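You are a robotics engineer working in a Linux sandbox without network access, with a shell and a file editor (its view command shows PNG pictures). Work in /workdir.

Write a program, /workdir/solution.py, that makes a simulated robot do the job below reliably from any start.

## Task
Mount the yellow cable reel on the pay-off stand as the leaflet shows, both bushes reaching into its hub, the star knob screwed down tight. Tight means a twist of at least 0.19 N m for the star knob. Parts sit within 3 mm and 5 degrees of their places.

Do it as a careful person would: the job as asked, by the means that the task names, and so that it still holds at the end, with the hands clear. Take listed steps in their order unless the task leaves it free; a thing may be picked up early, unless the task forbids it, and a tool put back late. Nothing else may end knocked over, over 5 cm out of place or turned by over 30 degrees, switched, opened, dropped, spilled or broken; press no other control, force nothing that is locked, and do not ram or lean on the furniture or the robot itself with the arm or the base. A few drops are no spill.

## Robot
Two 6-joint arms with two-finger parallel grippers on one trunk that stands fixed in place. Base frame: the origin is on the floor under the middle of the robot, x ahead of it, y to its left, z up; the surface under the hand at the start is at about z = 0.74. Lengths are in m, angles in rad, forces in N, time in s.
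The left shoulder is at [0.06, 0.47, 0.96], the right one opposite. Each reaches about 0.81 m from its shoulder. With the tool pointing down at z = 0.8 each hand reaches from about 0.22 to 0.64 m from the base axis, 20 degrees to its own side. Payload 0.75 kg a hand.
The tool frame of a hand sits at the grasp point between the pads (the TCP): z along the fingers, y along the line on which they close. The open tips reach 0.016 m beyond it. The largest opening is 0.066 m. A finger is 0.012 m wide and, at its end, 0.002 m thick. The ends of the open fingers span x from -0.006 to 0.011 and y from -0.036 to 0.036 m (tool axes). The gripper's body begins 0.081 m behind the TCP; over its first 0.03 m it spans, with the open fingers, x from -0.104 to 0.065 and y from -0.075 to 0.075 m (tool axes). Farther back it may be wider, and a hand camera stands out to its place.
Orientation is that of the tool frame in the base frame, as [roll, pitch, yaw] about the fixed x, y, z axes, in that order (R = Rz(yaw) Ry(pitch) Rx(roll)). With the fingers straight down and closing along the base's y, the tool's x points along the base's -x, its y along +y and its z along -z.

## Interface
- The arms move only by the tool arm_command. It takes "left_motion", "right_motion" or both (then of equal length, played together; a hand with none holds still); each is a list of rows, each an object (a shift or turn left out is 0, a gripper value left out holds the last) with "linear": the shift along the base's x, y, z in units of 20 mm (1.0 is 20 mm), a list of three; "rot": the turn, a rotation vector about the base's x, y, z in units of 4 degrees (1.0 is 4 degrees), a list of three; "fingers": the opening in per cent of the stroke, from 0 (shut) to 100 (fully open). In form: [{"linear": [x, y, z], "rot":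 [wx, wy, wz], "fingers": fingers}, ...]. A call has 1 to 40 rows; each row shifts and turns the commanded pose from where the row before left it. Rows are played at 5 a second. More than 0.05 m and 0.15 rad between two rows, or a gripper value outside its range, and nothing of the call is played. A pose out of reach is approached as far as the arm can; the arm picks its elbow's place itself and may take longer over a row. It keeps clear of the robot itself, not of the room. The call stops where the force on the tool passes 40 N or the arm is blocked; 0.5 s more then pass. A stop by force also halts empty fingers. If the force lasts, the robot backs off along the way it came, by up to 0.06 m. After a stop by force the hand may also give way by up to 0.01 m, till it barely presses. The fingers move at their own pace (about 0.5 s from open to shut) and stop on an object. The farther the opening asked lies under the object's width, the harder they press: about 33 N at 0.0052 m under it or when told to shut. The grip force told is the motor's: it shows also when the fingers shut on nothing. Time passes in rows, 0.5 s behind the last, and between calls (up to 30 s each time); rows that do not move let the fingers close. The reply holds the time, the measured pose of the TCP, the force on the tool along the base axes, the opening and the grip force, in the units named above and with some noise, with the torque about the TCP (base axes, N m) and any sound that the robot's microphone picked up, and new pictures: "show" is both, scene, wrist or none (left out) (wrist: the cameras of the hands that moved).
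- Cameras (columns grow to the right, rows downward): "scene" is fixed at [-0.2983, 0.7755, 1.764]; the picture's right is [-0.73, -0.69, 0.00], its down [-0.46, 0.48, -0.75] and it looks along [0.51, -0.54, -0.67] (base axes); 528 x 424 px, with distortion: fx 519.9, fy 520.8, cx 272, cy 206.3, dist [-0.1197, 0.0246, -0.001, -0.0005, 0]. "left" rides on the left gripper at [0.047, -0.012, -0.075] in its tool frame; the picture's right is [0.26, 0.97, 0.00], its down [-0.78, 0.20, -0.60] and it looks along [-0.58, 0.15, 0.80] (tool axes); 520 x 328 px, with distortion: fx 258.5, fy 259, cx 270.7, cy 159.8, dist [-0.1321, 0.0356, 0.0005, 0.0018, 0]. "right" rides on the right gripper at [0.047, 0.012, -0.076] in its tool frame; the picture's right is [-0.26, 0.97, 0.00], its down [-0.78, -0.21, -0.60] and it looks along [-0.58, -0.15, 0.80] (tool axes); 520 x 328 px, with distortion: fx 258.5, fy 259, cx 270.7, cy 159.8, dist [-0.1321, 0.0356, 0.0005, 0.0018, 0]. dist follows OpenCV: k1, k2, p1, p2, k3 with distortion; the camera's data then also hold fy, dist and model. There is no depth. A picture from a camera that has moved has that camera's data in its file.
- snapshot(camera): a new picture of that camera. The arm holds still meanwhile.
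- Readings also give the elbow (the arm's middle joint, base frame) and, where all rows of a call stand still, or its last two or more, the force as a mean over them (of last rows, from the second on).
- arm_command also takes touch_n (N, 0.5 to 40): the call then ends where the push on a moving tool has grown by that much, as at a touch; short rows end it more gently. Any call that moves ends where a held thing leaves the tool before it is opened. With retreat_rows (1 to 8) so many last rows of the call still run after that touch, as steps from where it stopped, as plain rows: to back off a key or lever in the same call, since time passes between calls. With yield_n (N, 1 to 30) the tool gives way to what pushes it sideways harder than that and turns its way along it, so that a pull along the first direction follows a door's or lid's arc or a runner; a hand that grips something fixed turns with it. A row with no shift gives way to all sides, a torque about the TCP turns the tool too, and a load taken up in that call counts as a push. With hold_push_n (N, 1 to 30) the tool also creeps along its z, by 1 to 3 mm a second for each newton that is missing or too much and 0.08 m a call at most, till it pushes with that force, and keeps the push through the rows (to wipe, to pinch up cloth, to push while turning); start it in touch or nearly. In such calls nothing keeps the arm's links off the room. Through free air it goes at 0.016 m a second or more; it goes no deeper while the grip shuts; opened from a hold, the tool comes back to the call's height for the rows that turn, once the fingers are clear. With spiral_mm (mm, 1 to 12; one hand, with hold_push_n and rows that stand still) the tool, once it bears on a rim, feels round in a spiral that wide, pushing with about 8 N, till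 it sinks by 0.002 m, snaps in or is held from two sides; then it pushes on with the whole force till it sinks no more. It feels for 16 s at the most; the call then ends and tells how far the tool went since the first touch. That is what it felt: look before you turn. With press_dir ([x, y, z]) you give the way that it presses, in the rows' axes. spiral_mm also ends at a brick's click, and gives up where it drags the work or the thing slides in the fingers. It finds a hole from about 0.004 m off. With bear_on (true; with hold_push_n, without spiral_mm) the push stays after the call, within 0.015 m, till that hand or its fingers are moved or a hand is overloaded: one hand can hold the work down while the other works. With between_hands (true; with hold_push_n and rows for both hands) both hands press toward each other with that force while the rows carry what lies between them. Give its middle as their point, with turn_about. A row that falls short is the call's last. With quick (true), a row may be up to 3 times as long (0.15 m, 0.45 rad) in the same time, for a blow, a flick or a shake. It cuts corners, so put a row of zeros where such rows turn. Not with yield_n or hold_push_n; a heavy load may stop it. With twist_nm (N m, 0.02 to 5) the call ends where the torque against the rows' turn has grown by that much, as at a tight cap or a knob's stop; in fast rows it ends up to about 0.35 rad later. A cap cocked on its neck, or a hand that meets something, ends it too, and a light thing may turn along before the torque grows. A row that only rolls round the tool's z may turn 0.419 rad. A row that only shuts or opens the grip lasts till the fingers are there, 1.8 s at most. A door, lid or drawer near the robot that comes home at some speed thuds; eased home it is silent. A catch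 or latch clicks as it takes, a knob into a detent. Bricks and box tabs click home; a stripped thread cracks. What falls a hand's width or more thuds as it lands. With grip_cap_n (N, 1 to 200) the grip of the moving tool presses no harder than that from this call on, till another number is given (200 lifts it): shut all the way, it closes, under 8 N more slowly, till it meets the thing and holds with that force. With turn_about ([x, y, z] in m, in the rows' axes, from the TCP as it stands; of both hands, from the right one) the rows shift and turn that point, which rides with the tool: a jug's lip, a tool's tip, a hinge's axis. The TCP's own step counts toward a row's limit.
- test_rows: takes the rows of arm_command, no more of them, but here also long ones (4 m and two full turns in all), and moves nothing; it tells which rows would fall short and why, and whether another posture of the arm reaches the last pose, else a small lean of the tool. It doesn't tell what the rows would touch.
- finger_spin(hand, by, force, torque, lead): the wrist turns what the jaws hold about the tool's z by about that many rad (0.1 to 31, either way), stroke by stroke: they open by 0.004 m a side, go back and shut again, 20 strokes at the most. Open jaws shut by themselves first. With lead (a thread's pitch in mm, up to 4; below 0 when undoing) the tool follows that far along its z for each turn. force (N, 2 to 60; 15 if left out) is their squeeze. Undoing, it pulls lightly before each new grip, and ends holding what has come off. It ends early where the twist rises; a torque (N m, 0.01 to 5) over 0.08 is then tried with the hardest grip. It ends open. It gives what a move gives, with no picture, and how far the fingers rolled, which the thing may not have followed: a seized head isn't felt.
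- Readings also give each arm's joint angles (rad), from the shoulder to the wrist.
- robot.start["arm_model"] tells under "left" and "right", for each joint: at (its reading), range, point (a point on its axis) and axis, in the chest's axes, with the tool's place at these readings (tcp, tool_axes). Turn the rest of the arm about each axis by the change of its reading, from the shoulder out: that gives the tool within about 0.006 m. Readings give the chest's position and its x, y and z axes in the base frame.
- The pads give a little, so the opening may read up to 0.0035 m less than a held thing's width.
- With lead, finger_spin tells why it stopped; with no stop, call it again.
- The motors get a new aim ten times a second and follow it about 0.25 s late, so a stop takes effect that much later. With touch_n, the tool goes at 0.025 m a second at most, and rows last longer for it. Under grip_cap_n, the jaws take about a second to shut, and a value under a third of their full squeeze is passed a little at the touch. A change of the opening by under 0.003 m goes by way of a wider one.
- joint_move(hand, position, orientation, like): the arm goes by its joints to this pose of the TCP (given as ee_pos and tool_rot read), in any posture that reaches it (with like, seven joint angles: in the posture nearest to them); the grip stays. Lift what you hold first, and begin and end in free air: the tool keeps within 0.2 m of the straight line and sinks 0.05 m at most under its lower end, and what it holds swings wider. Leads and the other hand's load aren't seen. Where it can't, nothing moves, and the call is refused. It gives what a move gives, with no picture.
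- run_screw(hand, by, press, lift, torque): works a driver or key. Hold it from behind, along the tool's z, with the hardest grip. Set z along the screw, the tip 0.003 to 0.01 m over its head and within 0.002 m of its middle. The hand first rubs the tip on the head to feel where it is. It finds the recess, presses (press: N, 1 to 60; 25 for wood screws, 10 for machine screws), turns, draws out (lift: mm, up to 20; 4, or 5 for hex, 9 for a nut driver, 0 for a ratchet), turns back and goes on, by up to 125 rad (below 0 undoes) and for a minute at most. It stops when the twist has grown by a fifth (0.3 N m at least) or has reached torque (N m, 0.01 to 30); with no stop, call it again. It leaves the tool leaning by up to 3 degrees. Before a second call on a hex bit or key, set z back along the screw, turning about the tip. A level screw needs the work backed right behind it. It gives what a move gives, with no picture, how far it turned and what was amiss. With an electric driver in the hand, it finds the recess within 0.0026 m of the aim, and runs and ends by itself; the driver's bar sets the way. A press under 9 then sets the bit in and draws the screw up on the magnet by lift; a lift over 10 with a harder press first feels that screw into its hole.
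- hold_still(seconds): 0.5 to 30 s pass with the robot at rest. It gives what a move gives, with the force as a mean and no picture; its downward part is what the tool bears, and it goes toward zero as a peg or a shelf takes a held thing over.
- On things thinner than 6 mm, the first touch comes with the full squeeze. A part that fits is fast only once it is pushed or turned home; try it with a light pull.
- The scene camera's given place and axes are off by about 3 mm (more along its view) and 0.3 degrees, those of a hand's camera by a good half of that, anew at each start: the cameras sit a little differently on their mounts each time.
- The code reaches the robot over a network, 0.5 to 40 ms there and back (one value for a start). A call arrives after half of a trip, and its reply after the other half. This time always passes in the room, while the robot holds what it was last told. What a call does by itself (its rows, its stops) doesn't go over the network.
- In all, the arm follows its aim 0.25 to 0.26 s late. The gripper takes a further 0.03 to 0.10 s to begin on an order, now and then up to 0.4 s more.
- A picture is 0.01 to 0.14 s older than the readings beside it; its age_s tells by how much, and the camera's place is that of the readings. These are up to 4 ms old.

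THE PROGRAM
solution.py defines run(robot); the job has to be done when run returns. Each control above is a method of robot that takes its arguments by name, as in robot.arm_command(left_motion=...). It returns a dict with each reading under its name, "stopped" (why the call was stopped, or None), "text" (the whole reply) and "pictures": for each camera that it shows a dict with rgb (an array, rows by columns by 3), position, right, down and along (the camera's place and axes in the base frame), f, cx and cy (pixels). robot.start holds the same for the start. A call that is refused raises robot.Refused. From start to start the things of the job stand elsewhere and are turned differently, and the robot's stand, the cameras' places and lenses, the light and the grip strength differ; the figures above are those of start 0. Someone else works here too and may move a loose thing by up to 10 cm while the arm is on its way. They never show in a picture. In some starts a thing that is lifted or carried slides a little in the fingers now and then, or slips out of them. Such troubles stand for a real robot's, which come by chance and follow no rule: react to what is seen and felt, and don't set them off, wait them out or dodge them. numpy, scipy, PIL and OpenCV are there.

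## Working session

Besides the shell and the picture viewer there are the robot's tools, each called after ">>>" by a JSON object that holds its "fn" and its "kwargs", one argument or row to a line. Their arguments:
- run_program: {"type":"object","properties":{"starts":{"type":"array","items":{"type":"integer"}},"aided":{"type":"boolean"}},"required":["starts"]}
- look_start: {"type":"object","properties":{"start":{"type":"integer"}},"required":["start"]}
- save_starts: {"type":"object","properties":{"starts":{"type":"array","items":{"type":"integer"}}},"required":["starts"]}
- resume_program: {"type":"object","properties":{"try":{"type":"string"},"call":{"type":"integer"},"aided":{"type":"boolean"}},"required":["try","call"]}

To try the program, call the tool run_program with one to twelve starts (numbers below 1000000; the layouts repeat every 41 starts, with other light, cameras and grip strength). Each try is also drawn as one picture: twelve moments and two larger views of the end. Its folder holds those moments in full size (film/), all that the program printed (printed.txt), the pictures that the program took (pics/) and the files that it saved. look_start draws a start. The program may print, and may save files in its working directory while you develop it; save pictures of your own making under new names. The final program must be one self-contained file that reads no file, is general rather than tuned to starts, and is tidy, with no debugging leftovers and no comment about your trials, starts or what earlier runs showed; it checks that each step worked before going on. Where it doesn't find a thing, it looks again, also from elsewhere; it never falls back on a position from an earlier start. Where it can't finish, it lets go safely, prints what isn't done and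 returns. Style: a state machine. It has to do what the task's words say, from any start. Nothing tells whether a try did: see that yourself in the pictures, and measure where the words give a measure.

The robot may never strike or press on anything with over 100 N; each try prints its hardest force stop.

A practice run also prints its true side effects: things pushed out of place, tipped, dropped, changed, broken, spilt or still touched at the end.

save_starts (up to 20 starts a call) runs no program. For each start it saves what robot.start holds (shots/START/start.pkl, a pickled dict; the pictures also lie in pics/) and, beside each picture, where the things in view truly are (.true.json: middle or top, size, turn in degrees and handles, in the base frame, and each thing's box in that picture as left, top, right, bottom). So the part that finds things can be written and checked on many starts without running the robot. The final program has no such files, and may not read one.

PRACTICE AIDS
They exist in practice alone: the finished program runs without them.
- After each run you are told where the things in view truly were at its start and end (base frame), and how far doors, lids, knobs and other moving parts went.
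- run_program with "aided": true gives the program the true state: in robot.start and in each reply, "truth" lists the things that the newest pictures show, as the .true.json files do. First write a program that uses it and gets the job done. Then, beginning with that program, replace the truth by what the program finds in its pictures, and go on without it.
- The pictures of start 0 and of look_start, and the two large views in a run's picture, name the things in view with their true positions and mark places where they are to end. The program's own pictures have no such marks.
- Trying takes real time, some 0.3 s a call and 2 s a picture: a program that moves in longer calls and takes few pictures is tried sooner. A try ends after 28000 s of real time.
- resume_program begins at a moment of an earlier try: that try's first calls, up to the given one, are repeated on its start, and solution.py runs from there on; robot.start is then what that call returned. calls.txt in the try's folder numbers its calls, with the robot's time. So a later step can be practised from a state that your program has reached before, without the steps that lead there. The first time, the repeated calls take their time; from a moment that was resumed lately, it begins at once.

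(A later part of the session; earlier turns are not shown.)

>>> {"fn": "run_program", "kwargs": {
  "starts": [1,5,16,17],
  "aided": true
}}

```text
start 1: the program ran to its end; ended at 369 s after 258 calls; force stops 0; side effects: none; picture: runs/025_start1/film.png
truly, at the start (base frame, m): cork brake disc middle [0.256, 0.037, 0.744], turned 36.0 degrees; flanged bush middle [0.284, -0.071, 0.752], turned 36.0 degrees; yellow cable reel middle [0.487, 0.261, 0.773], turned 86.0 degrees; flanged bush middle [0.404, -0.152, 0.752], turned -67.0 degrees; brake spring middle [0.468, -0.253, 0.751], turned 113.0 degrees; star knob middle [0.363, -0.069, 0.752], turned 82.0 degrees
truly, at the end (base frame, m): yellow cable reel middle [0.397, 0.07, 0.812], turned 63.0 degrees; flanged bush middle [0.397, 0.07, 0.843], turned -18.0 degrees; brake spring middle [0.397, 0.07, 0.866], turned 124.0 degrees; star knob middle [0.397, 0.07, 0.899], turned -7.0 degrees; orbit crank middle [0.377, -0.815, 0.753], turned -90.0 degrees
The cork disc is mounted.
The lower bush is mounted.
The reel is mounted.
The upper bush is mounted.
The spring is mounted.
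The star knob is not on the spindle.
The star knob is nowhere to be seen in a pose in which it can be taken.
Not done: star knob.

start 5: the program ran to its end; ended at 704 s after 577 calls; force stops 0; side effects: none; picture: runs/025_start5/film.png
truly, at the start (base frame, m): cork brake disc middle [0.366, -0.183, 0.744], turned -58.0 degrees; flanged bush middle [0.347, -0.287, 0.752], turned -48.0 degrees; yellow cable reel middle [0.424, 0.425, 0.773], turned -145.0 degrees; flanged bush middle [0.373, 0.008, 0.752], turned -110.0 degrees; brake spring middle [0.453, -0.128, 0.751], turned -150.0 degrees; star knob middle [0.566, -0.088, 0.752], turned 129.0 degrees
truly, at the end (base frame, m): flanged bush middle [0.497, 0.119, 0.781], turned 11.0 degrees; yellow cable reel middle [0.497, 0.119, 0.812], turned -169.0 degrees; flanged bush middle [0.497, 0.12, 0.853], turned -146.0 degrees; brake spring middle [0.453, -0.128, 0.751], turned -150.0 degrees; star knob middle [0.566, -0.088, 0.752], turned 129.0 degrees; orbit crank middle [0.477, -0.765, 0.753], turned -90.0 degrees
Trouble: the cork disc is not where it was.
The cork disc is mounted.
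The lower bush is mounted.
Trouble: the left arm was stopped: stopped in row 6 (left hand): the held thing left the tool; the commanded pose is now the measured one.
Trouble: the reel is caught on the spindle.
The reel is mounted.
The upper bush is stuck above its seat.
The upper bush is stuck above its seat.
The upper bush is stuck above its seat.
The upper bush is stuck above its seat.
Trouble: the upper bush is caught on the spindle.
Trouble: the upper bush is caught on the spindle.
Trouble: the upper bush is caught on the spindle.
Trouble: the upper bush is caught on the spindle.
Trouble: the upper bush is caught on the spindle.
Trouble: the upper bush is caught on the spindle.
Trouble: the upper bush is caught on the spindle.
Trouble: the upper bush is caught on the spindle.
Trouble: the upper bush is caught on the spindle.
Trouble: the upper bush is caught on the spindle.
Trouble: the upper bush is caught on the spindle.
Trouble: the upper bush is caught on the spindle.
Not done: upper bush, spring, star knob.

start 16: the program ran to its end; ended at 210 s after 150 calls; force stops 2, the hardest at 40 N; side effects: none; picture: runs/025_start16/film.png
truly, at the start (base frame, m): cork brake disc middle [0.318, -0.091, 0.744], turned 145.0 degrees; flanged bush middle [0.364, -0.21, 0.752], turned 118.0 degrees; yellow cable reel middle [0.503, 0.22, 0.773], turned 104.0 degrees; flanged bush middle [0.562, -0.182, 0.752], turned -67.0 degrees; brake spring middle [0.42, -0.375, 0.751], turned 136.0 degrees; star knob middle [0.508, -0.278, 0.752], turned -96.0 degrees
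truly, at the end (base frame, m): cork brake disc middle [0.447, -0.08, 0.764], turned -177.0 degrees; flanged bush middle [0.447, -0.08, 0.781], turned 102.0 degrees; yellow cable reel middle [0.263, 0.041, 0.773], turned 28.0 degrees; flanged bush middle [0.562, -0.182, 0.752], turned -67.0 degrees; brake spring middle [0.42, -0.375, 0.751], turned 136.0 degrees; star knob middle [0.508, -0.278, 0.752], turned -96.0 degrees
The cork disc is mounted.
The lower bush is mounted.
Trouble: the right arm was stopped: stopped in row 5 (right hand): the arm was blocked; the commanded pose is now the measured one.
Trouble: the right arm was stopped: stopped in row 7 (right hand): the arm was blocked; the commanded pose is now the measured one.
Trouble: the right arm was stopped: stopped in row 3 (right hand): the force on the tool passed its limit at 40 N (the readings are from after the stop); the commanded pose is now the measured one.
Trouble: the right arm was stopped: stopped in row 3 (right hand): the force on the tool passed its limit at 40 N (the readings are from after the stop); the commanded pose is now the measured one.
Trouble: the right hand cannot reach a pose on its way.
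Trouble: the right hand cannot reach a pose on its way.
Trouble: the right hand cannot reach a pose on its way.
Trouble: the right hand cannot reach a pose on its way.
Trouble: the right hand cannot reach a pose on its way.
Trouble: the right hand cannot reach a pose on its way.
Trouble: the right hand cannot reach a pose on its way.
Trouble: the right hand cannot reach a pose on its way.
Trouble: the right hand cannot reach a pose on its way.
Trouble: the right hand cannot reach a pose on its way.
Trouble: the right hand cannot reach a pose on its way.
Trouble: the right hand cannot reach a pose on its way.
Not done: reel, upper bush, spring, star knob.

start 17: the program ran to its end; ended at 252 s after 199 calls; force stops 6, the hardest at 40 N; side effects: none; picture: runs/025_start17/film.png
truly, at the start (base frame, m): cork brake disc middle [0.281, -0.055, 0.744], turned -55.0 degrees; flanged bush middle [0.618, -0.341, 0.752], turned -121.0 degrees; yellow cable reel middle [0.456, 0.229, 0.773], turned -149.0 degrees; flanged bush middle [0.511, -0.277, 0.752], turned -119.0 degrees; brake spring middle [0.492, -0.184, 0.751], turned 173.0 degrees; star knob middle [0.286, -0.235, 0.752], turned -106.0 degrees
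truly, at the end (base frame, m): yellow cable reel middle [0.446, -0.03, 0.812], turned -140.0 degrees; flanged bush middle [0.511, -0.277, 0.752], turned -119.0 degrees; brake spring middle [0.492, -0.184, 0.751], turned 173.0 degrees; star knob middle [0.286, -0.235, 0.752], turned -106.0 degrees
The cork disc is mounted.
The lower bush is mounted.
Trouble: the reel is caught on the spindle.
Trouble: the left arm was stopped: stopped in row 5 (left hand): the arm was blocked; the commanded pose is now the measured one.
Trouble: the left arm was stopped: stopped in row 1 (left hand): the force on the tool passed its limit at 40 N (the readings are from after the stop); the commanded pose is now the measured one.
Trouble: the left arm was stopped: stopped in row 3 (left hand): the force on the tool passed its limit at 40 N (the readings are from after the stop); the commanded pose is now the measured one.
Trouble: the left arm was stopped: stopped in row 2 (left hand): the force on the tool passed its limit at 40 N (the readings are from after the stop); the commanded pose is now the measured one.
Trouble: the reel is caught on the spindle.
Trouble: the left arm was stopped: stopped in row 2 (left hand): the arm was blocked; the commanded pose is now the measured one.
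Trouble: the left arm was stopped: stopped in row 3 (left hand): the force on the tool passed its limit at 40 N (the readings are from after the stop); the commanded pose is now the measured one.
Trouble: the left arm was stopped: stopped in row 2 (left hand): the force on the tool passed its limit at 40 N (the readings are from after the stop); the commanded pose is now the measured one.
Trouble: the reel is caught on the spindle.
Trouble: the left arm was stopped: stopped in row 2 (left hand): the arm was blocked; the commanded pose is now the measured one.
Trouble: the left arm was stopped: stopped in row 4 (left hand): the force on the tool passed its limit at 40 N (the readings are from after the stop); the commanded pose is now the measured one.
Trouble: the left arm was stopped: stopped in row 2 (left hand): the arm was blocked; the commanded pose is now the measured one.
Trouble: the reel is caught on the spindle.
Trouble: the left arm was stopped: stopped in row 2 (left hand): the arm was blocked; the commanded pose is now the measured one.
Not done: reel, upper bush, spring, star knob.
```

```bash
cd /workdir && wc -l src/*.py dev.py exp.py tl.py && ls runs | tail -30 && cat src/10_base.py src/20_view.py
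```

```text
   89 src/10_base.py
  191 src/20_view.py
  175 src/30_shapes.py
  206 src/40_find.py
  243 src/50_arm.py
  334 src/60_plan.py
  476 src/70_job.py
   93 dev.py
    1 exp.py
   47 tl.py
 1855 total
015_start16
016_start16
017_start16
018_start16
019_start16
020_start16
021_start16
022_start16
023_start1
023_start2
023_start3
023_start4
023_start5
023_start6
024_start10
024_start11
024_start12
024_start13
024_start14
024_start15
024_start16
024_start17
024_start18
024_start7
024_start8
024_start9
025_start1
025_start16
025_start17
025_start5
from collections import namedtuple
from functools import partial
from itertools import islice, takewhile

import cv2
import numpy as np
from scipy.ndimage import gaussian_filter1d

MM = 1e-3
DEG = np.pi / 180
UP = np.array([0.0, 0.0, 1.0])
TABLE_Z = 0.74


# ---------------------------------------------------------------- poses

def rotation(vector):
    return cv2.Rodrigues(np.asarray(vector, float))[0]


def rotation_vector(matrix):
    skew = 0.5 * (matrix - matrix.T)[[2, 0, 1], [1, 2, 0]]
    sine, cosine = np.linalg.norm(skew), 0.5 * (np.trace(matrix) - 1)
    if cosine < -0.99:
        return cv2.Rodrigues(np.ascontiguousarray(matrix))[0].ravel()
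    return skew * np.arctan2(sine, cosine) / max(sine, 1e-12)


def make_pose(position=(0, 0, 0), axes=np.eye(3)):
    """A 4 x 4 pose; the axes (columns) are made exactly orthonormal."""
    u, _, v = np.linalg.svd(axes)
    pose = np.eye(4)
    pose[:3, :3], pose[:3, 3] = u @ v, position
    return pose


def upright(position, yaw=0.0):
    return make_pose(position, rotation(UP * yaw))


def inverse(pose):
    return np.linalg.inv(pose)


def apply(pose, points):
    return np.asarray(points) @ pose[:3, :3].T + pose[:3, 3]


def nudged(pose, step):
    """The pose turned by step[:3] about its own origin and shifted by step[3:]."""
    out = pose.copy()
    out[:3, :3] = rotation(step[:3]) @ pose[:3, :3]
    out[:3, 3] += step[3:]
    return out


def raised(pose, height):
    return nudged(pose, np.r_[0, 0, 0, 0, 0, height])


def step_between(start, goal):
    """The step with nudged(start, step) == goal."""
    return np.r_[rotation_vector(goal[:3, :3] @ start[:3, :3].T), goal[:3, 3] - start[:3, 3]]


def yaw_of(pose):
    return np.arctan2(pose[1, 0], pose[0, 0])


def tilt_of(pose):
    return np.arccos(np.clip(pose[2, 2], -1, 1))


def wrapped(angle, period=2 * np.pi):
    return (angle + period / 2) % period - period / 2


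def heading(angle):
    return np.stack([np.cos(angle), np.sin(angle), 0 * angle], -1)


def level_distance(a, b):
    return np.linalg.norm((np.asarray(a)[..., :2] - np.asarray(b)[..., :2]), axis=-1)


def tool_axes(yaw, lean=0.0):
    """Fingers down, then leaning so that they point toward the heading yaw."""
    return rotation(UP * yaw) @ rotation([0, -lean, 0]) @ np.diag([-1.0, 1.0, -1.0])


# ---------------------------------------------------------------- pictures

def camera_pose(picture):
    axes = np.array([picture["right"], picture["down"], picture["along"]], float).T
    return make_pose(picture["position"], axes)


class View:
    """A picture with the pose of its camera and, on a hand, of the fingers in it."""

    def __init__(self, picture, pose, tool=None, opening=0.0):
        self.rgb = np.asarray(picture["rgb"], np.float32)
        self.focal = np.array([picture["f"], picture.get("fy", picture["f"])])
        self.centre = np.array([picture["cx"], picture["cy"]])
        self.dist = np.array(picture.get("dist", np.zeros(5)), float)
        self.size = np.array(self.rgb.shape[1::-1])
        self.pose, self.tool, self.opening = pose, tool, opening
        self.slope_maps = {}

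    @property
    def eye(self):
        return self.pose[:3, 3]

    def project(self, points):
        """Pixels of base-frame points; those behind or far beside the lens land outside."""
        local = (points - self.eye) @ self.pose[:3, :3]
        depth = np.maximum(local[..., 2], 1e-4)
        x, y = np.clip(local[..., 0] / depth, -2, 2), np.clip(local[..., 1] / depth, -2, 2)
        k1, k2, p1, p2, k3 = self.dist
        r = x * x + y * y
        gain = 1 + r * (k1 + r * (k2 + r * k3))
        bent = np.stack([x * gain + 2 * p1 * x * y + p2 * (r + 2 * x * x),
                         y * gain + 2 * p2 * x * y + p1 * (r + 2 * y * y)], -1)
        return bent * self.focal + self.centre

    def shows(self, points, margin=2 * MM):
        """Which points lie inside the picture and are not behind the hand's own fingers."""
        pixels = self.project(points)
        seen = np.all((pixels > 3) & (pixels < self.size - 4), -1)
        if self.tool is not None:
            to_tool = inverse(self.tool)
            seen &= ~behind_fingers(apply(to_tool, self.eye), apply(to_tool, points),
                                    self.opening, margin)
        return seen

    def clear_pixels(self):
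        """1 at the pixels that show the room, 0 at those on or near the hand's own fingers."""
        width, height = self.size
        grid = np.stack(np.meshgrid(np.arange(1.5, width, 4), np.arange(1.5, height, 4)), -1)
        rays = cv2.undistortPoints(((grid - self.centre) / self.focal).reshape(-1, 1, 2), np.eye(3), self.dist)
        points = apply(self.pose, 0.3 * np.dstack([rays, np.ones((len(rays), 1))]))
        clear = self.shows(points, 3 * MM).reshape(grid.shape[:2])
        return cv2.resize(clear.astype(np.float32), (width, height))

    def colours(self, pixels):
        """Interpolated colours at a 2-D array of pixels."""
        return cv2.remap(self.rgb, pixels.astype(np.float32), None, cv2.INTER_LINEAR,
                         borderMode=cv2.BORDER_REPLICATE)

    def normals(self, points, tangents):
        """Pixels of outline points, and unit vectors along and across the outline there."""
        pixels = self.project(points)
        along = self.project(points + tangents * 0.1 * MM) - pixels
        along /= np.maximum(np.linalg.norm(along, axis=-1, keepdims=True), 1e-9)
        return pixels, along, along[..., ::-1] * [-1, 1]

    def strengths(self, pixels, across, signal, blur):
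        """How sharply the colour changes across an outline, at a 2-D array of pixels."""
        if blur not in self.slope_maps:
            smooth = cv2.GaussianBlur(self.rgb, (0, 0), blur)
            level = (smooth.mean(2, keepdims=True) + 30) / blur
            self.slope_maps[blur] = [np.gradient(smooth, axis=axis) / level for axis in (1, 0)]
        pixels = pixels.astype(np.float32)
        slope = sum(cv2.remap(slopes, pixels, None, cv2.INTER_LINEAR) * across[:, [k]].astype(np.float32)
                    for k, slopes in enumerate(self.slope_maps[blur]))
        return np.where(signal.any(1), -np.einsum("npc,pc->np", slope, signal),
                        np.sqrt(np.einsum("npc,npc->np", slope, slope) / 3))

    def edges(self, points, tangents, span, signal):
        """Search across the outline, span pixels each way: edge pixels, normals, strengths.

        signal holds for each point the weights of the colour mix that falls toward the
        outside of the outline; with all three zero any change of colour counts.
        """
        pixels, along, across = self.normals(points, tangents)
        offsets = np.arange(-span - 2, span + 2.01, 0.5)
        line = pixels[:, None] + offsets[:, None] * across[:, None]
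        profile = sum(self.colours(line + k * along[:, None]) for k in (-1, 0, 1)) / 3
        slope = gaussian_filter1d(profile, 1.4, axis=1, order=1) * 2
        strength = np.where(signal.any(1)[:, None], -(slope * signal[:, None]).sum(2),
                            np.linalg.norm(slope, axis=2) / np.sqrt(3))
        peaks = (strength >= np.roll(strength, 1, 1)) & (strength > np.roll(strength, -1, 1))
        merit = np.maximum(strength, 0) ** 0.7 * peaks * (1 - 0.6 * (offsets / (span + 1)) ** 2)
        best = merit[:, 3:-3].argmax(1) + 3
        row = np.arange(len(best))
        a, b, c = (strength[row, best + k] for k in (-1, 0, 1))
        found = offsets[best] + 0.5 * np.clip((a - c) / (2 * (a - 2 * b + c) - 1e-9), -1, 1)
        contrast = b * peaks[row, best] / (profile[row, best].mean(1) + 30)
        return pixels + found[:, None] * across, across, contrast


# A finger as a convex wedge: rows (normal, offset) in the tool frame, y from its inner face.
FINGER_WEDGE = np.array([[0, -1, 0, 0.0], [0, 0, 1, 16 * MM], [-0.965, 0, 0.262, 5.3 * MM],
                         [0.950, 0, 0.313, 13.5 * MM], [0, 0.925, 0.38, 8.7 * MM]])


def behind_fingers(eye, points, opening, margin):
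    """Whether the lines of sight from eye to the points (tool frame) pass through a finger."""
    hidden = np.zeros(points.shape[:-1], bool)
    for side in (1, -1):
        start = eye * [1, side, 1] - [0, opening / 2, 0]
        sight = (points - eye) * [1, side, 1]
        room = FINGER_WEDGE[:, 3] + margin - FINGER_WEDGE[:, :3] @ start
        rate = sight @ FINGER_WEDGE[:, :3].T
        limit = room / np.where(np.abs(rate) < 1e-9, 1e-9, rate)
        enter = np.where(rate < 0, limit, 0).max(-1)
        leave = np.where(rate >= 0, limit, 1).min(-1)
        hidden |= np.maximum(enter, 0) < np.minimum(leave, 1)
    return hidden


class Fit:
    """Where an outline lies in a picture, how sure that is, and how much of it has edges."""

    def __init__(self, pose, information=np.zeros((6, 6)), support=0.0, count=0):
        self.pose, self.information, self.support, self.count = pose, information, support, count

    @property
    def position(self):
        return self.pose[:3, 3]


def align(view, shape, guess, spread, spans, hidden=None, bearing=0.0):
    """Pull a shape's outline onto the picture's edges, searching spans pixels wide in turn.

    spread is how far the six parts of the pose may be expected to lie from the guess, with x
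    toward the bearing; hidden(points) tells outline points that other things cover.
    """
    turn = np.kron(np.eye(2), rotation(UP * bearing))
    prior = turn @ np.diag(1 / np.asarray(spread, float) ** 2) @ turn.T
    pose = guess
    for span in spans:
        local, tangents, signal = shape.outline(apply(inverse(pose), view.eye))
        seen = view.shows(apply(pose, local), shape.margin)
        if hidden is not None:
            seen &= ~hidden(apply(pose, local))
        if seen.sum() < 8:
            return Fit(guess)
        local = local[seen]
        found, across, contrast = view.edges(apply(pose, local), tangents[seen] @ pose[:3, :3].T,
                                             span, signal[seen])
        trust = np.clip(contrast / shape.contrast - 0.5, 0, 1)

        def misses(place):
            return ((view.project(apply(place, local)) - found) * across).sum(1)

        miss = misses(pose)
        slopes = np.array([misses(nudged(pose, e * 1e-6)) - miss for e in np.eye(6)]).T / 1e-6
        step, offset = np.zeros(6), step_between(guess, pose)
        for scale in np.array([1.0, 0.6, 0.4, 0.3, 0.3]) * span:
            weight = trust / (1 + ((miss + slopes @ step) / scale) ** 2) ** 2 / max(span / 3, 0.7) ** 2
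            information = slopes.T @ (slopes * weight[:, None])
            step = -np.linalg.solve(information + prior, slopes.T @ (weight * miss) + prior @ offset)
        pose = nudged(pose, step)
    hits = trust * (np.abs(misses(pose)) < 1.0)
    return Fit(pose, information, hits.mean(), hits.sum())


def search(view, shape, guess, reach, hidden=None):
    """The pose, shifted in its own level plane by up to reach, whose outline meets most edges."""
    pixel = np.linalg.norm(guess[:3, 3] - view.eye) / view.focal[0]
    step = max(pixel, reach / 14)
    blur = round(max(0.8, 0.6 * step / pixel), 1)
    offsets = np.arange(-reach, reach + step / 2, step)
    shifts = np.stack(np.meshgrid(offsets, offsets, [0.0]), -1).reshape(-1, 3) @ guess[:3, :3].T
    best = (-np.inf, guess)
    for yaw in np.arange(0, shape.symmetry + 1e-9, 10 * DEG)[:6]:
        pose = guess @ upright([0, 0, 0], yaw)
        local, tangents, signal = shape.outline(apply(inverse(pose), view.eye))
        points = apply(pose, local)
        seen = view.shows(points) if hidden is None else view.shows(points) & ~hidden(points)
        if seen.sum() < 8:
            continue
        across = view.normals(points[seen], tangents[seen] @ pose[:3, :3].T)[2]
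        pixels = view.project(points[seen] + shifts[:, None])
        strength = np.maximum(view.strengths(pixels, across, signal[seen], blur), 0)
        score = (strength / (strength + shape.contrast)).mean(1)
        if score.max() > best[0]:
            best = (score.max(), nudged(pose, np.r_[0, 0, 0, shifts[score.argmax()]]))
    return best[1]
```

```bash
cd /workdir && cat src/30_shapes.py src/40_find.py
```

```text
# ---------------------------------------------------------------- shapes

def ring(radius, height, count):
    """Points and tangents of a level circle, counter-clockwise from above."""
    angle = np.arange(count) * 2 * np.pi / count
    return heading(angle) * radius + UP * height, heading(angle + np.pi / 2)


def segment(start, end, count):
    start, end = np.array(start, float), np.array(end, float)
    share = (np.arange(count)[:, None] + 1) / (count + 1)
    return start + share * (end - start), np.tile((end - start) / np.linalg.norm(end - start), (count, 1))


def joined(pieces):
    """One outline from pieces (points, tangents, signal)."""
    return (np.vstack([p[0] for p in pieces]), np.vstack([p[1] for p in pieces]),
            np.vstack([np.tile(p[2], (len(p[0]), 1)) for p in pieces]))


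def outside(*excesses):
    """Distance from a convex solid, given how far a point lies beyond its square sets of faces."""
    excess = np.array(excesses)
    return np.linalg.norm(np.maximum(excess, 0), axis=0) + np.minimum(excess.max(0), 0)


ANY = np.zeros(3)
BRIGHT = np.ones(3) / 3
GREEN = np.array([-1.0, 1.0, 0.0])
RED = np.array([1.0, -1.0, 0.0])
COLD = np.array([-1.0, 0.0, 1.0])


class Stand:
    """The pay-off stand; its origin lies on the table under the spindle."""
    half, plate, collar, top = 99.4 * MM, 10 * MM, 20 * MM, 151 * MM
    margin, contrast = 2 * MM, 0.03

    def __init__(self, bare=True):
        self.bare = bare

    def outline(self, eye):
        pieces = []
        for k in range(4):
            out, side = heading(k * np.pi / 2), heading((k + 1) * np.pi / 2)
            middle = out * self.half + UP * (0 if eye @ out > self.half + 3 * MM else self.plate)
            pieces.append((*segment(middle - side * 0.096, middle + side * 0.096, 36), GREEN))
            points, tangents = ring(2.85 * MM, self.plate + 0.5 * MM, 8)
            pieces.append((points + (out + side) * 85.8 * MM, tangents, BRIGHT))
        if self.bare:
            points, tangents = ring(29.8 * MM, self.collar, 40)
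            pieces.append((points, tangents, ANY))
        return joined(pieces)


class Leaflet:
    """The leaflet on its easel; its origin is the middle of its front edge, x points behind it."""
    half, depth, height, lean = 210 * MM, 193 * MM, 265 * MM, 30 * DEG

    @classmethod
    def distance(cls, points):
        x, y, z = np.moveaxis(points, -1, 0)
        front = np.maximum(z * np.sin(cls.lean) - x * np.cos(cls.lean), z - cls.height)
        return outside(np.maximum(front, x - cls.depth), np.abs(y) - cls.half)


class Fingers:
    """The outer contour of both fingertips, in the tool frame."""
    margin, contrast = 0.0, 0.08
    lines = np.array([[(-21.0, 5.25, -40), (-1.06, -0.17, 15.95)],
                      [(-1.06, -0.17, 15.95), (8.44, -0.17, 15.95)],
                      [(8.44, 2.78, 15.95), (15.92, 17.39, -20)]]) * MM

    def __init__(self, opening):
        self.opening = opening

    def outline(self, eye):
        pieces = []
        for side in (1, -1):
            for line, count in zip((self.lines + [0, self.opening / 2, 0]) * [1, side, 1], (14, 5, 14)):
                pieces.append((*segment(*line[::-side], count), -BRIGHT))
        return joined(pieces)


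class Body:
    """A round part, made of tubes (inner radius, outer radius, bottom, top), all in mm.

    edges (radius, height, signal) are circles that show wherever they are in sight; rims are
    circles that show only against the background; face is the pair of radii between which its
    material shows from above. The origin is the middle of the underside.
    """
    margin, contrast = 1.5 * MM, 0.025
    symmetry = 0.0

    def __init__(self, material, face, tubes, edges, rims):
        self.material, self.face, self.tubes = material, np.array(face) * MM, np.array(tubes) * MM
        self.radius, self.height = self.tubes[:, 1].max(), self.tubes[:, 3].max()
        pieces = [(*self.circle(r * MM, z * MM), signal) for r, z, signal in [*edges, *rims]]
        self.curves = joined(pieces)
        self.is_rim = np.arange(len(self.curves[0])) >= sum(len(p[0]) for p in pieces[:len(edges)])

    def circle(self, radius, height):
        return ring(radius, height, int(24 + radius / MM))

    def distance_from_axis(self, points):
        return np.linalg.norm(points[..., :2], axis=-1)

    def contains(self, points, grow=0.0):
        r, z = self.distance_from_axis(points), points[..., 2]
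        inside = np.zeros(r.shape, bool)
        for inner, outer, bottom, top in self.tubes:
            inside |= (r > inner - grow) & (r < outer + grow) & (z > bottom - grow) & (z < top + grow)
        return inside

    def crossings(self, eye, points, grow):
        """Whether each line of sight meets the body before, and beyond, its point."""
        sight = eye - points
        length = np.linalg.norm(sight, axis=-1, keepdims=True)
        sight = sight / length
        nearest = ((UP * self.height / 2 - points) * sight).sum(-1, keepdims=True)
        way = nearest + np.linspace(-1, 1, 60) * (np.hypot(self.radius, self.height / 2) + abs(grow))
        inside = self.contains(points[..., None, :] + way[..., None] * sight[..., None, :], grow)
        return (inside & (way > 0) & (way < length)).any(-1), (inside & (way <= 0)).any(-1)

    def outline(self, eye):
        points, tangents, signal = self.curves
        before, beyond = self.crossings(eye, points, -0.3 * MM)
        seen = ~before & ~(beyond & self.is_rim)
        return points[seen], tangents[seen], signal[seen]


class StarBody(Body):
    """A body whose widest tube has six lobes, one of them along x."""
    symmetry = np.pi / 3
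    core, lobe = 17 * MM, 1.64 * MM

    def dent(self, points):
        angle = np.arctan2(points[..., 1], points[..., 0])
        return self.lobe * (1 - np.cos(6 * angle)) * (np.linalg.norm(points[..., :2], axis=-1) > self.core)

    def circle(self, radius, height):
        points = ring(radius, height, 72 if radius > self.core else 30)[0]
        points[:, :2] *= 1 - self.dent(points)[:, None] / radius
        tangents = np.roll(points, -1, 0) - np.roll(points, 1, 0)
        return points, tangents / np.linalg.norm(tangents, axis=1)[:, None]

    def distance_from_axis(self, points):
        return super().distance_from_axis(points) + self.dent(points)


class CoilBody(Body):
    """A spring: bare steel shows by its cold colour, along its sides too."""
    contrast = 0.012

    def outline(self, eye):
        side = heading(np.arctan2(eye[1], eye[0]) + np.pi / 2) * self.radius
        low, high = UP * 2 * MM, UP * (self.height - 2 * MM)
        flanks = [(*segment(side + low, side + high, 5), COLD), (*segment(high - side, low - side, 5), COLD)]
        pieces = [super().outline(eye)] + [joined(flanks)] * int(np.linalg.norm(eye[:2]) > 0.4 * eye[2])
        return tuple(np.vstack(column) for column in zip(*pieces))


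DISC = Body("cork", (11, 26), [(8.7, 28, 0, 9)], [(28, 9, ANY), (8.7, 9, ANY)], [(28, 0, ANY)])
NECK_UP_BUSH = Body("white", (11, 23), [(8.5, 26, 0, 9.8), (8.5, 14.1, 0, 21.5), (8.5, 13.1, 0, 24)],
                    [(26, 9.8, ANY), (8.5, 24, ANY), (13.1, 24, ANY), (14.1, 9.8, ANY)], [(26, 0, ANY)])
NECK_DOWN_BUSH = Body("white", (11, 23), [(8.5, 26, 14.4, 24), (8.5, 14.1, 0, 24)],
                      [(26, 24, ANY), (8.5, 24, ANY)], [(26, 14.4, ANY)])
REEL = Body("black", (0, 78),
            [(46, 82, 62, 66), (46, 70, 0, 66), (46, 82, 0, 4), (15.1, 46, 31.7, 34.3), (15.1, 18.8, 0, 66)],
            [(82, 62, ANY), (46, 66, ANY), (18.8, 66, ANY), (15.1, 66, ANY)], [(82, 66, ANY), (82, 0, ANY)])
SPRING = CoilBody("steel", (0, 12), [(10.3, 13.6, 3, 19), (10.3, 10.4, 0, 22)],
                  [(13.6, 19, COLD)], [(13.6, 3, COLD)])
KNOB = StarBody("red", (7, 20), [(5.35, 24.4, 10.2, 22.6), (5.35, 15, 0, 24)],
                [(5.35, 24, -BRIGHT)], [(24.4, 22.6, RED), (24.4, 10.2, RED)])

# ---------------------------------------------------------------- finding things

CELL = 2.5 * MM
MAP_X, MAP_Y = np.arange(0.10, 0.90 - CELL / 2, CELL), np.arange(-0.70, 0.70 - CELL / 2, CELL)


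def level_grid(xs, ys, height):
    return np.stack(np.meshgrid(xs, ys, [TABLE_Z + height], indexing="ij"), -1)[:, :, 0]


def ramp(value, zero, one):
    return np.clip((value - zero) / (one - zero), 0, 1)


def materials(view):
    """How much each pixel looks like each material, judged by its tint against the table's."""
    red, green, blue = cv2.split(np.log(view.rgb + 8))
    tints = cv2.merge([red - green, blue - green, (red + green + blue) / 3])
    probes = level_grid(np.arange(0.2, 0.66, 0.015), np.arange(-0.5, 0.5, 0.015), 0.0)
    columns, rows = view.project(probes[view.shows(probes)]).astype(int).T
    samples = tints[rows, columns]
    if len(samples) < 40:
        return None
    bright = samples[samples[:, 2] > np.percentile(samples[:, 2], 85) - 0.35]
    warm = bright[bright[:, 0] - bright[:, 1] > np.percentile(bright[:, 0] - bright[:, 1], 75) - 0.05]
    red, blue, light = cv2.split(tints - np.median(warm, 0))
    plain = ramp(np.abs(red + 0.04), 0.17, 0.11)
    glare = ramp(view.rgb.min(2), 244, 251)
    return {"table": ramp(np.hypot(red, blue), 0.07, 0.04) * ramp(light, -0.6, -0.4),
            "green": ramp(red, -0.14, -0.22) * ramp(light, -0.1, -0.25),
            "cork": ramp(blue, -0.09, -0.17) * ramp(red, 0.06, 0.14) * ramp(red, 0.5, 0.35),
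            "red": ramp(red, 0.3, 0.5) * ramp(blue, -0.15, -0.05),
            "white": np.maximum(ramp(blue - red, 0.04, 0.09) * ramp(light, -0.35, -0.15) * plain, glare),
            "steel": ramp(light, -0.1, -0.4) * ramp(blue - red, 0.0, 0.04) * plain,
            "black": ramp(light, -0.45, -0.7) * ramp(blue, 0.03, 0.09) * plain}


class Map:
    """The materials in some pictures, each laid onto the level plane where it is expected."""
    heights = {"table": 0, "green": 10, "cork": 9, "red": 22, "white": 16, "steel": 12, "black": 64}

    def __init__(self, views):
        shape = (len(MAP_X), len(MAP_Y))
        sums = {name: np.zeros((*shape, 2), np.float32) for name in self.heights}
        coarse = [axis.reshape(-1, 4).mean(1) for axis in (MAP_X, MAP_Y)]
        for view in views:
            found, clear = materials(view), view.clear_pixels()
            for name, share in (found or {}).items():
                points = level_grid(*coarse, self.heights[name] * MM)
                sight = view.eye - points
                sharpness = (0.3 * sight[..., 2] / (sight * sight).sum(-1)) ** 3
                pixels = cv2.resize(view.project(points).astype(np.float32), shape[::-1])
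                sharpness = cv2.resize(sharpness.astype(np.float32), shape[::-1])
                laid = cv2.remap(cv2.merge([share * clear, clear]), pixels, None, cv2.INTER_LINEAR)
                sums[name] += laid * sharpness[..., None]
        self.share = {name: both[..., 0] / (both[..., 1] + 0.003) for name, both in sums.items()}
        self.seen = {name: both[..., 1] / (both[..., 1] + 0.003) for name, both in sums.items()}
        self.ground = np.minimum(self.share["table"] + self.share["green"], 1)

    @staticmethod
    def mean(layer, region, reach):
        """For each cell, the layer's mean over the offsets (x, y) at which region holds."""
        ticks = np.arange(-round(reach / CELL), round(reach / CELL) + 1) * CELL
        kernel = region(*np.meshgrid(ticks, ticks, indexing="ij")).astype(np.float32)
        return cv2.filter2D(layer, -1, kernel / kernel.sum(), borderType=cv2.BORDER_CONSTANT)

    def ring_mean(self, layer, inner, outer):
        return self.mean(layer, lambda x, y: (np.hypot(x, y) >= inner) & (np.hypot(x, y) <= outer), outer)

    def box_mean(self, layer, yaw, xs, ys):
        """The mean over a turned box that spans xs and, on either side, ys."""
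        def region(x, y):
            along, across = x * np.cos(yaw) + y * np.sin(yaw), np.abs(y * np.cos(yaw) - x * np.sin(yaw))
            return (along >= xs[0]) & (along <= xs[1]) & (across >= ys[0]) & (across <= ys[1])
        return self.mean(layer, region, np.hypot(np.abs(xs).max(), ys[1]))

    @staticmethod
    def peak(score, yaw=0.0):
        i, j = np.unravel_index(score.argmax(), score.shape)
        return score[i, j], upright([MAP_X[i], MAP_Y[j], TABLE_Z], yaw)

    def stand(self):
        """The rough pose of the green square plate, or None."""
        evidence = 2 * self.share["green"] - self.seen["green"]

        def best_at(yaw):
            inner, outer = Stand.half, Stand.half + 0.03
            fill, whole = (self.box_mean(evidence, yaw, (-half, half), (0, half)) for half in (inner, outer))
            spill = (whole * outer ** 2 - fill * inner ** 2) / (outer ** 2 - inner ** 2)
            return self.peak(np.minimum(fill, -1.5 * spill) + 0.3 * (fill - spill), yaw)

        score, pose = max(map(best_at, np.arange(-45, 45, 7.5) * DEG), key=lambda found: found[0])
        return pose if score > 0.55 else None

    def leaflet(self):
        """The pose of the leaflet, from the table in front of it and beside it, or None."""
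        def best_at(yaw):
            front = self.box_mean(self.ground, yaw, (-0.03, 0), (0, Leaflet.half))
            foot = self.box_mean(self.ground, yaw, (0, 0.03), (0, Leaflet.half))
            sides = self.box_mean(self.ground, yaw, (0, 0.03), (Leaflet.half, Leaflet.half + 0.03))
            paper = self.box_mean(self.share["white"], yaw, (0, 0.05), (0, Leaflet.half))
            return self.peak((front - foot + 0.6 * sides) * ramp(paper, 0.1, 0.3), yaw)

        pose = upright([0, 0, 0])
        for turns in (np.arange(-36, 37, 6), np.arange(-3, 4, 1.5)):
            score, pose = max(map(best_at, yaw_of(pose) + turns * DEG), key=lambda found: found[0])
        return pose if score > 0.7 else None

    def table_top(self):
        """The cells within the outline of the table, as far as it was seen."""
        bare = cv2.morphologyEx((self.share["table"] > 0.7).astype(np.uint8), cv2.MORPH_OPEN, np.ones((5, 5)))
        outlines = cv2.findContours(bare, cv2.RETR_EXTERNAL, cv2.CHAIN_APPROX_SIMPLE)[0]
        large = [outline for outline in outlines if cv2.contourArea(outline) * CELL ** 2 > 0.03]
        if large:
            cv2.fillConvexPoly(bare, cv2.convexHull(np.vstack(large)), 2)
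        return cv2.erode((bare == 2).astype(np.uint8), np.ones((9, 9))) > 0

    def spots(self, body, free, count=3):
        """The likeliest poses of a body among the free cells, each with its score."""
        share = self.share[body.material]
        around = 1.3 * body.radius + np.array([3, 10]) * MM
        score = self.ring_mean(share, *body.face) - self.ring_mean(share, *around)
        ground = self.ring_mean(self.ground, *around) / (self.ring_mean(self.seen["table"], *around) + 0.01)
        score, spots = score * free * ramp(ground, 0.2, 0.7), []
        for _ in range(count):
            spots.append(self.peak(score))
            score = score * (level_distance(level_grid(MAP_X, MAP_Y, 0.0), spots[-1][1][:3, 3]) > 1.5 * body.radius)
        return spots


def locate(view, body, guess, reach, hidden=None):
    """Fit a body that stands upright within reach of the guess."""
    pose = search(view, body, guess, reach, hidden)
    if reach > 8 * MM:
        pose = search(view, body, pose, 3 * MM, hidden)
    spread = [0.3 * DEG, 0.3 * DEG, 0.1 if body.symmetry else 1e-4, 3 * MM, 3 * MM, 1.5 * MM]
    return align(view, body, pose, spread, (2, 1.5, 1.5), hidden)


def confirm(views, body, guess):
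    """The body's pose near the guess and its outline's support, from the three best views of it."""
    rim = apply(guess, ring(body.radius, body.height, 12)[0])
    worth = [view.shows(rim).mean() ** 3 / np.linalg.norm(view.eye - guess[:3, 3]) for view in views]
    fits = [locate(views[k], body, guess, 8 * MM + 0.1 * body.radius)
            for k in np.argsort(worth)[::-1][:3] if worth[k] > 0.5 * max(worth)]
    if not fits:
        return guess, 0.0
    return max(fits, key=lambda fit: fit.count).pose, np.mean([fit.support for fit in fits])


def fit_stand(view, guess, bare=True, rough=False, hidden=None):
    """The stand's pose as it appears in this picture, or None."""
    spread = [6 * DEG] * 3 + [0.03] * 3 if rough else [1.5 * DEG] * 3 + [6 * MM] * 3
    spans = (20, 14, 9, 6, 4, 2.5, 1.5, 1.5) if rough else (8, 5, 3, 2, 1.5)
    fit = align(view, Stand(bare), guess, spread, spans, hidden)
    return fit if fit.support > 0.55 and fit.count > 50 else None


class Calibration:
    """The stand's pose and both arms' errors, fitted to all sightings of the stand."""
    floor = np.diag(np.r_[[0.15 * DEG] * 3, [0.3 * MM] * 3] ** 2)

    def __init__(self, arms):
        self.arms, self.stand, self.sightings = arms, None, []

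    def count(self, arm):
        return sum(sighting[0] is arm for sighting in self.sightings)

    def add(self, view, fit):
        """Take in a sighting and fit anew."""
        if self.stand is None:
            self.stand = upright([*fit.position[:2], TABLE_Z], yaw_of(fit.pose))
        turn = yaw_of(self.stand) - yaw_of(fit.pose)
        seen = fit.pose @ upright([0, 0, 0], turn - wrapped(turn, np.pi / 2))
        spread = np.linalg.inv(fit.information + np.eye(6) * 10) + self.floor
        weight = np.linalg.cholesky(np.linalg.inv(spread)).T
        self.sightings.append((view.arm, view.joints, view.pose, seen, weight))
        self.refit()

    def refit(self):
        """Gauss-Newton steps over the stand's place and turn and the errors of both arms."""
        size = len(ERROR_SPREAD)

        def miss(sighting, x):
            arm, joints, assumed, seen, weight = sighting
            stand = nudged(self.stand, np.r_[0, 0, x[2], x[:2], 0])
            camera = arm.camera_at(joints, arm.errors + x[3:])
            return weight @ step_between(seen, assumed @ inverse(camera) @ stand)

        prior = np.r_[1, 1, 1, np.tile(1 / ERROR_SPREAD ** 2, len(self.arms))]
        for _ in range(3):
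            normal = np.diag(prior)
            pull = -prior * np.concatenate([np.zeros(3)] + [arm.errors for arm in self.arms])
            for sighting in self.sightings:
                now = miss(sighting, np.zeros(3 + size))
                slopes = np.array([miss(sighting, e * 1e-6) - now for e in np.eye(3 + size)]).T / 1e-6
                own = np.r_[0:3, 3 + size * self.arms.index(sighting[0]) + np.arange(size)]
                trust = 1 / np.sqrt(1 + now @ now / 30)
                normal[np.ix_(own, own)] += trust * slopes.T @ slopes
                pull[own] -= trust * slopes.T @ now
            step = np.linalg.solve(normal, pull)
            self.stand = nudged(self.stand, np.r_[0, 0, step[2], step[:2], 0])
            for arm, change in zip(self.arms, step[3:].reshape(-1, size)):
                arm.errors = arm.errors + change
```

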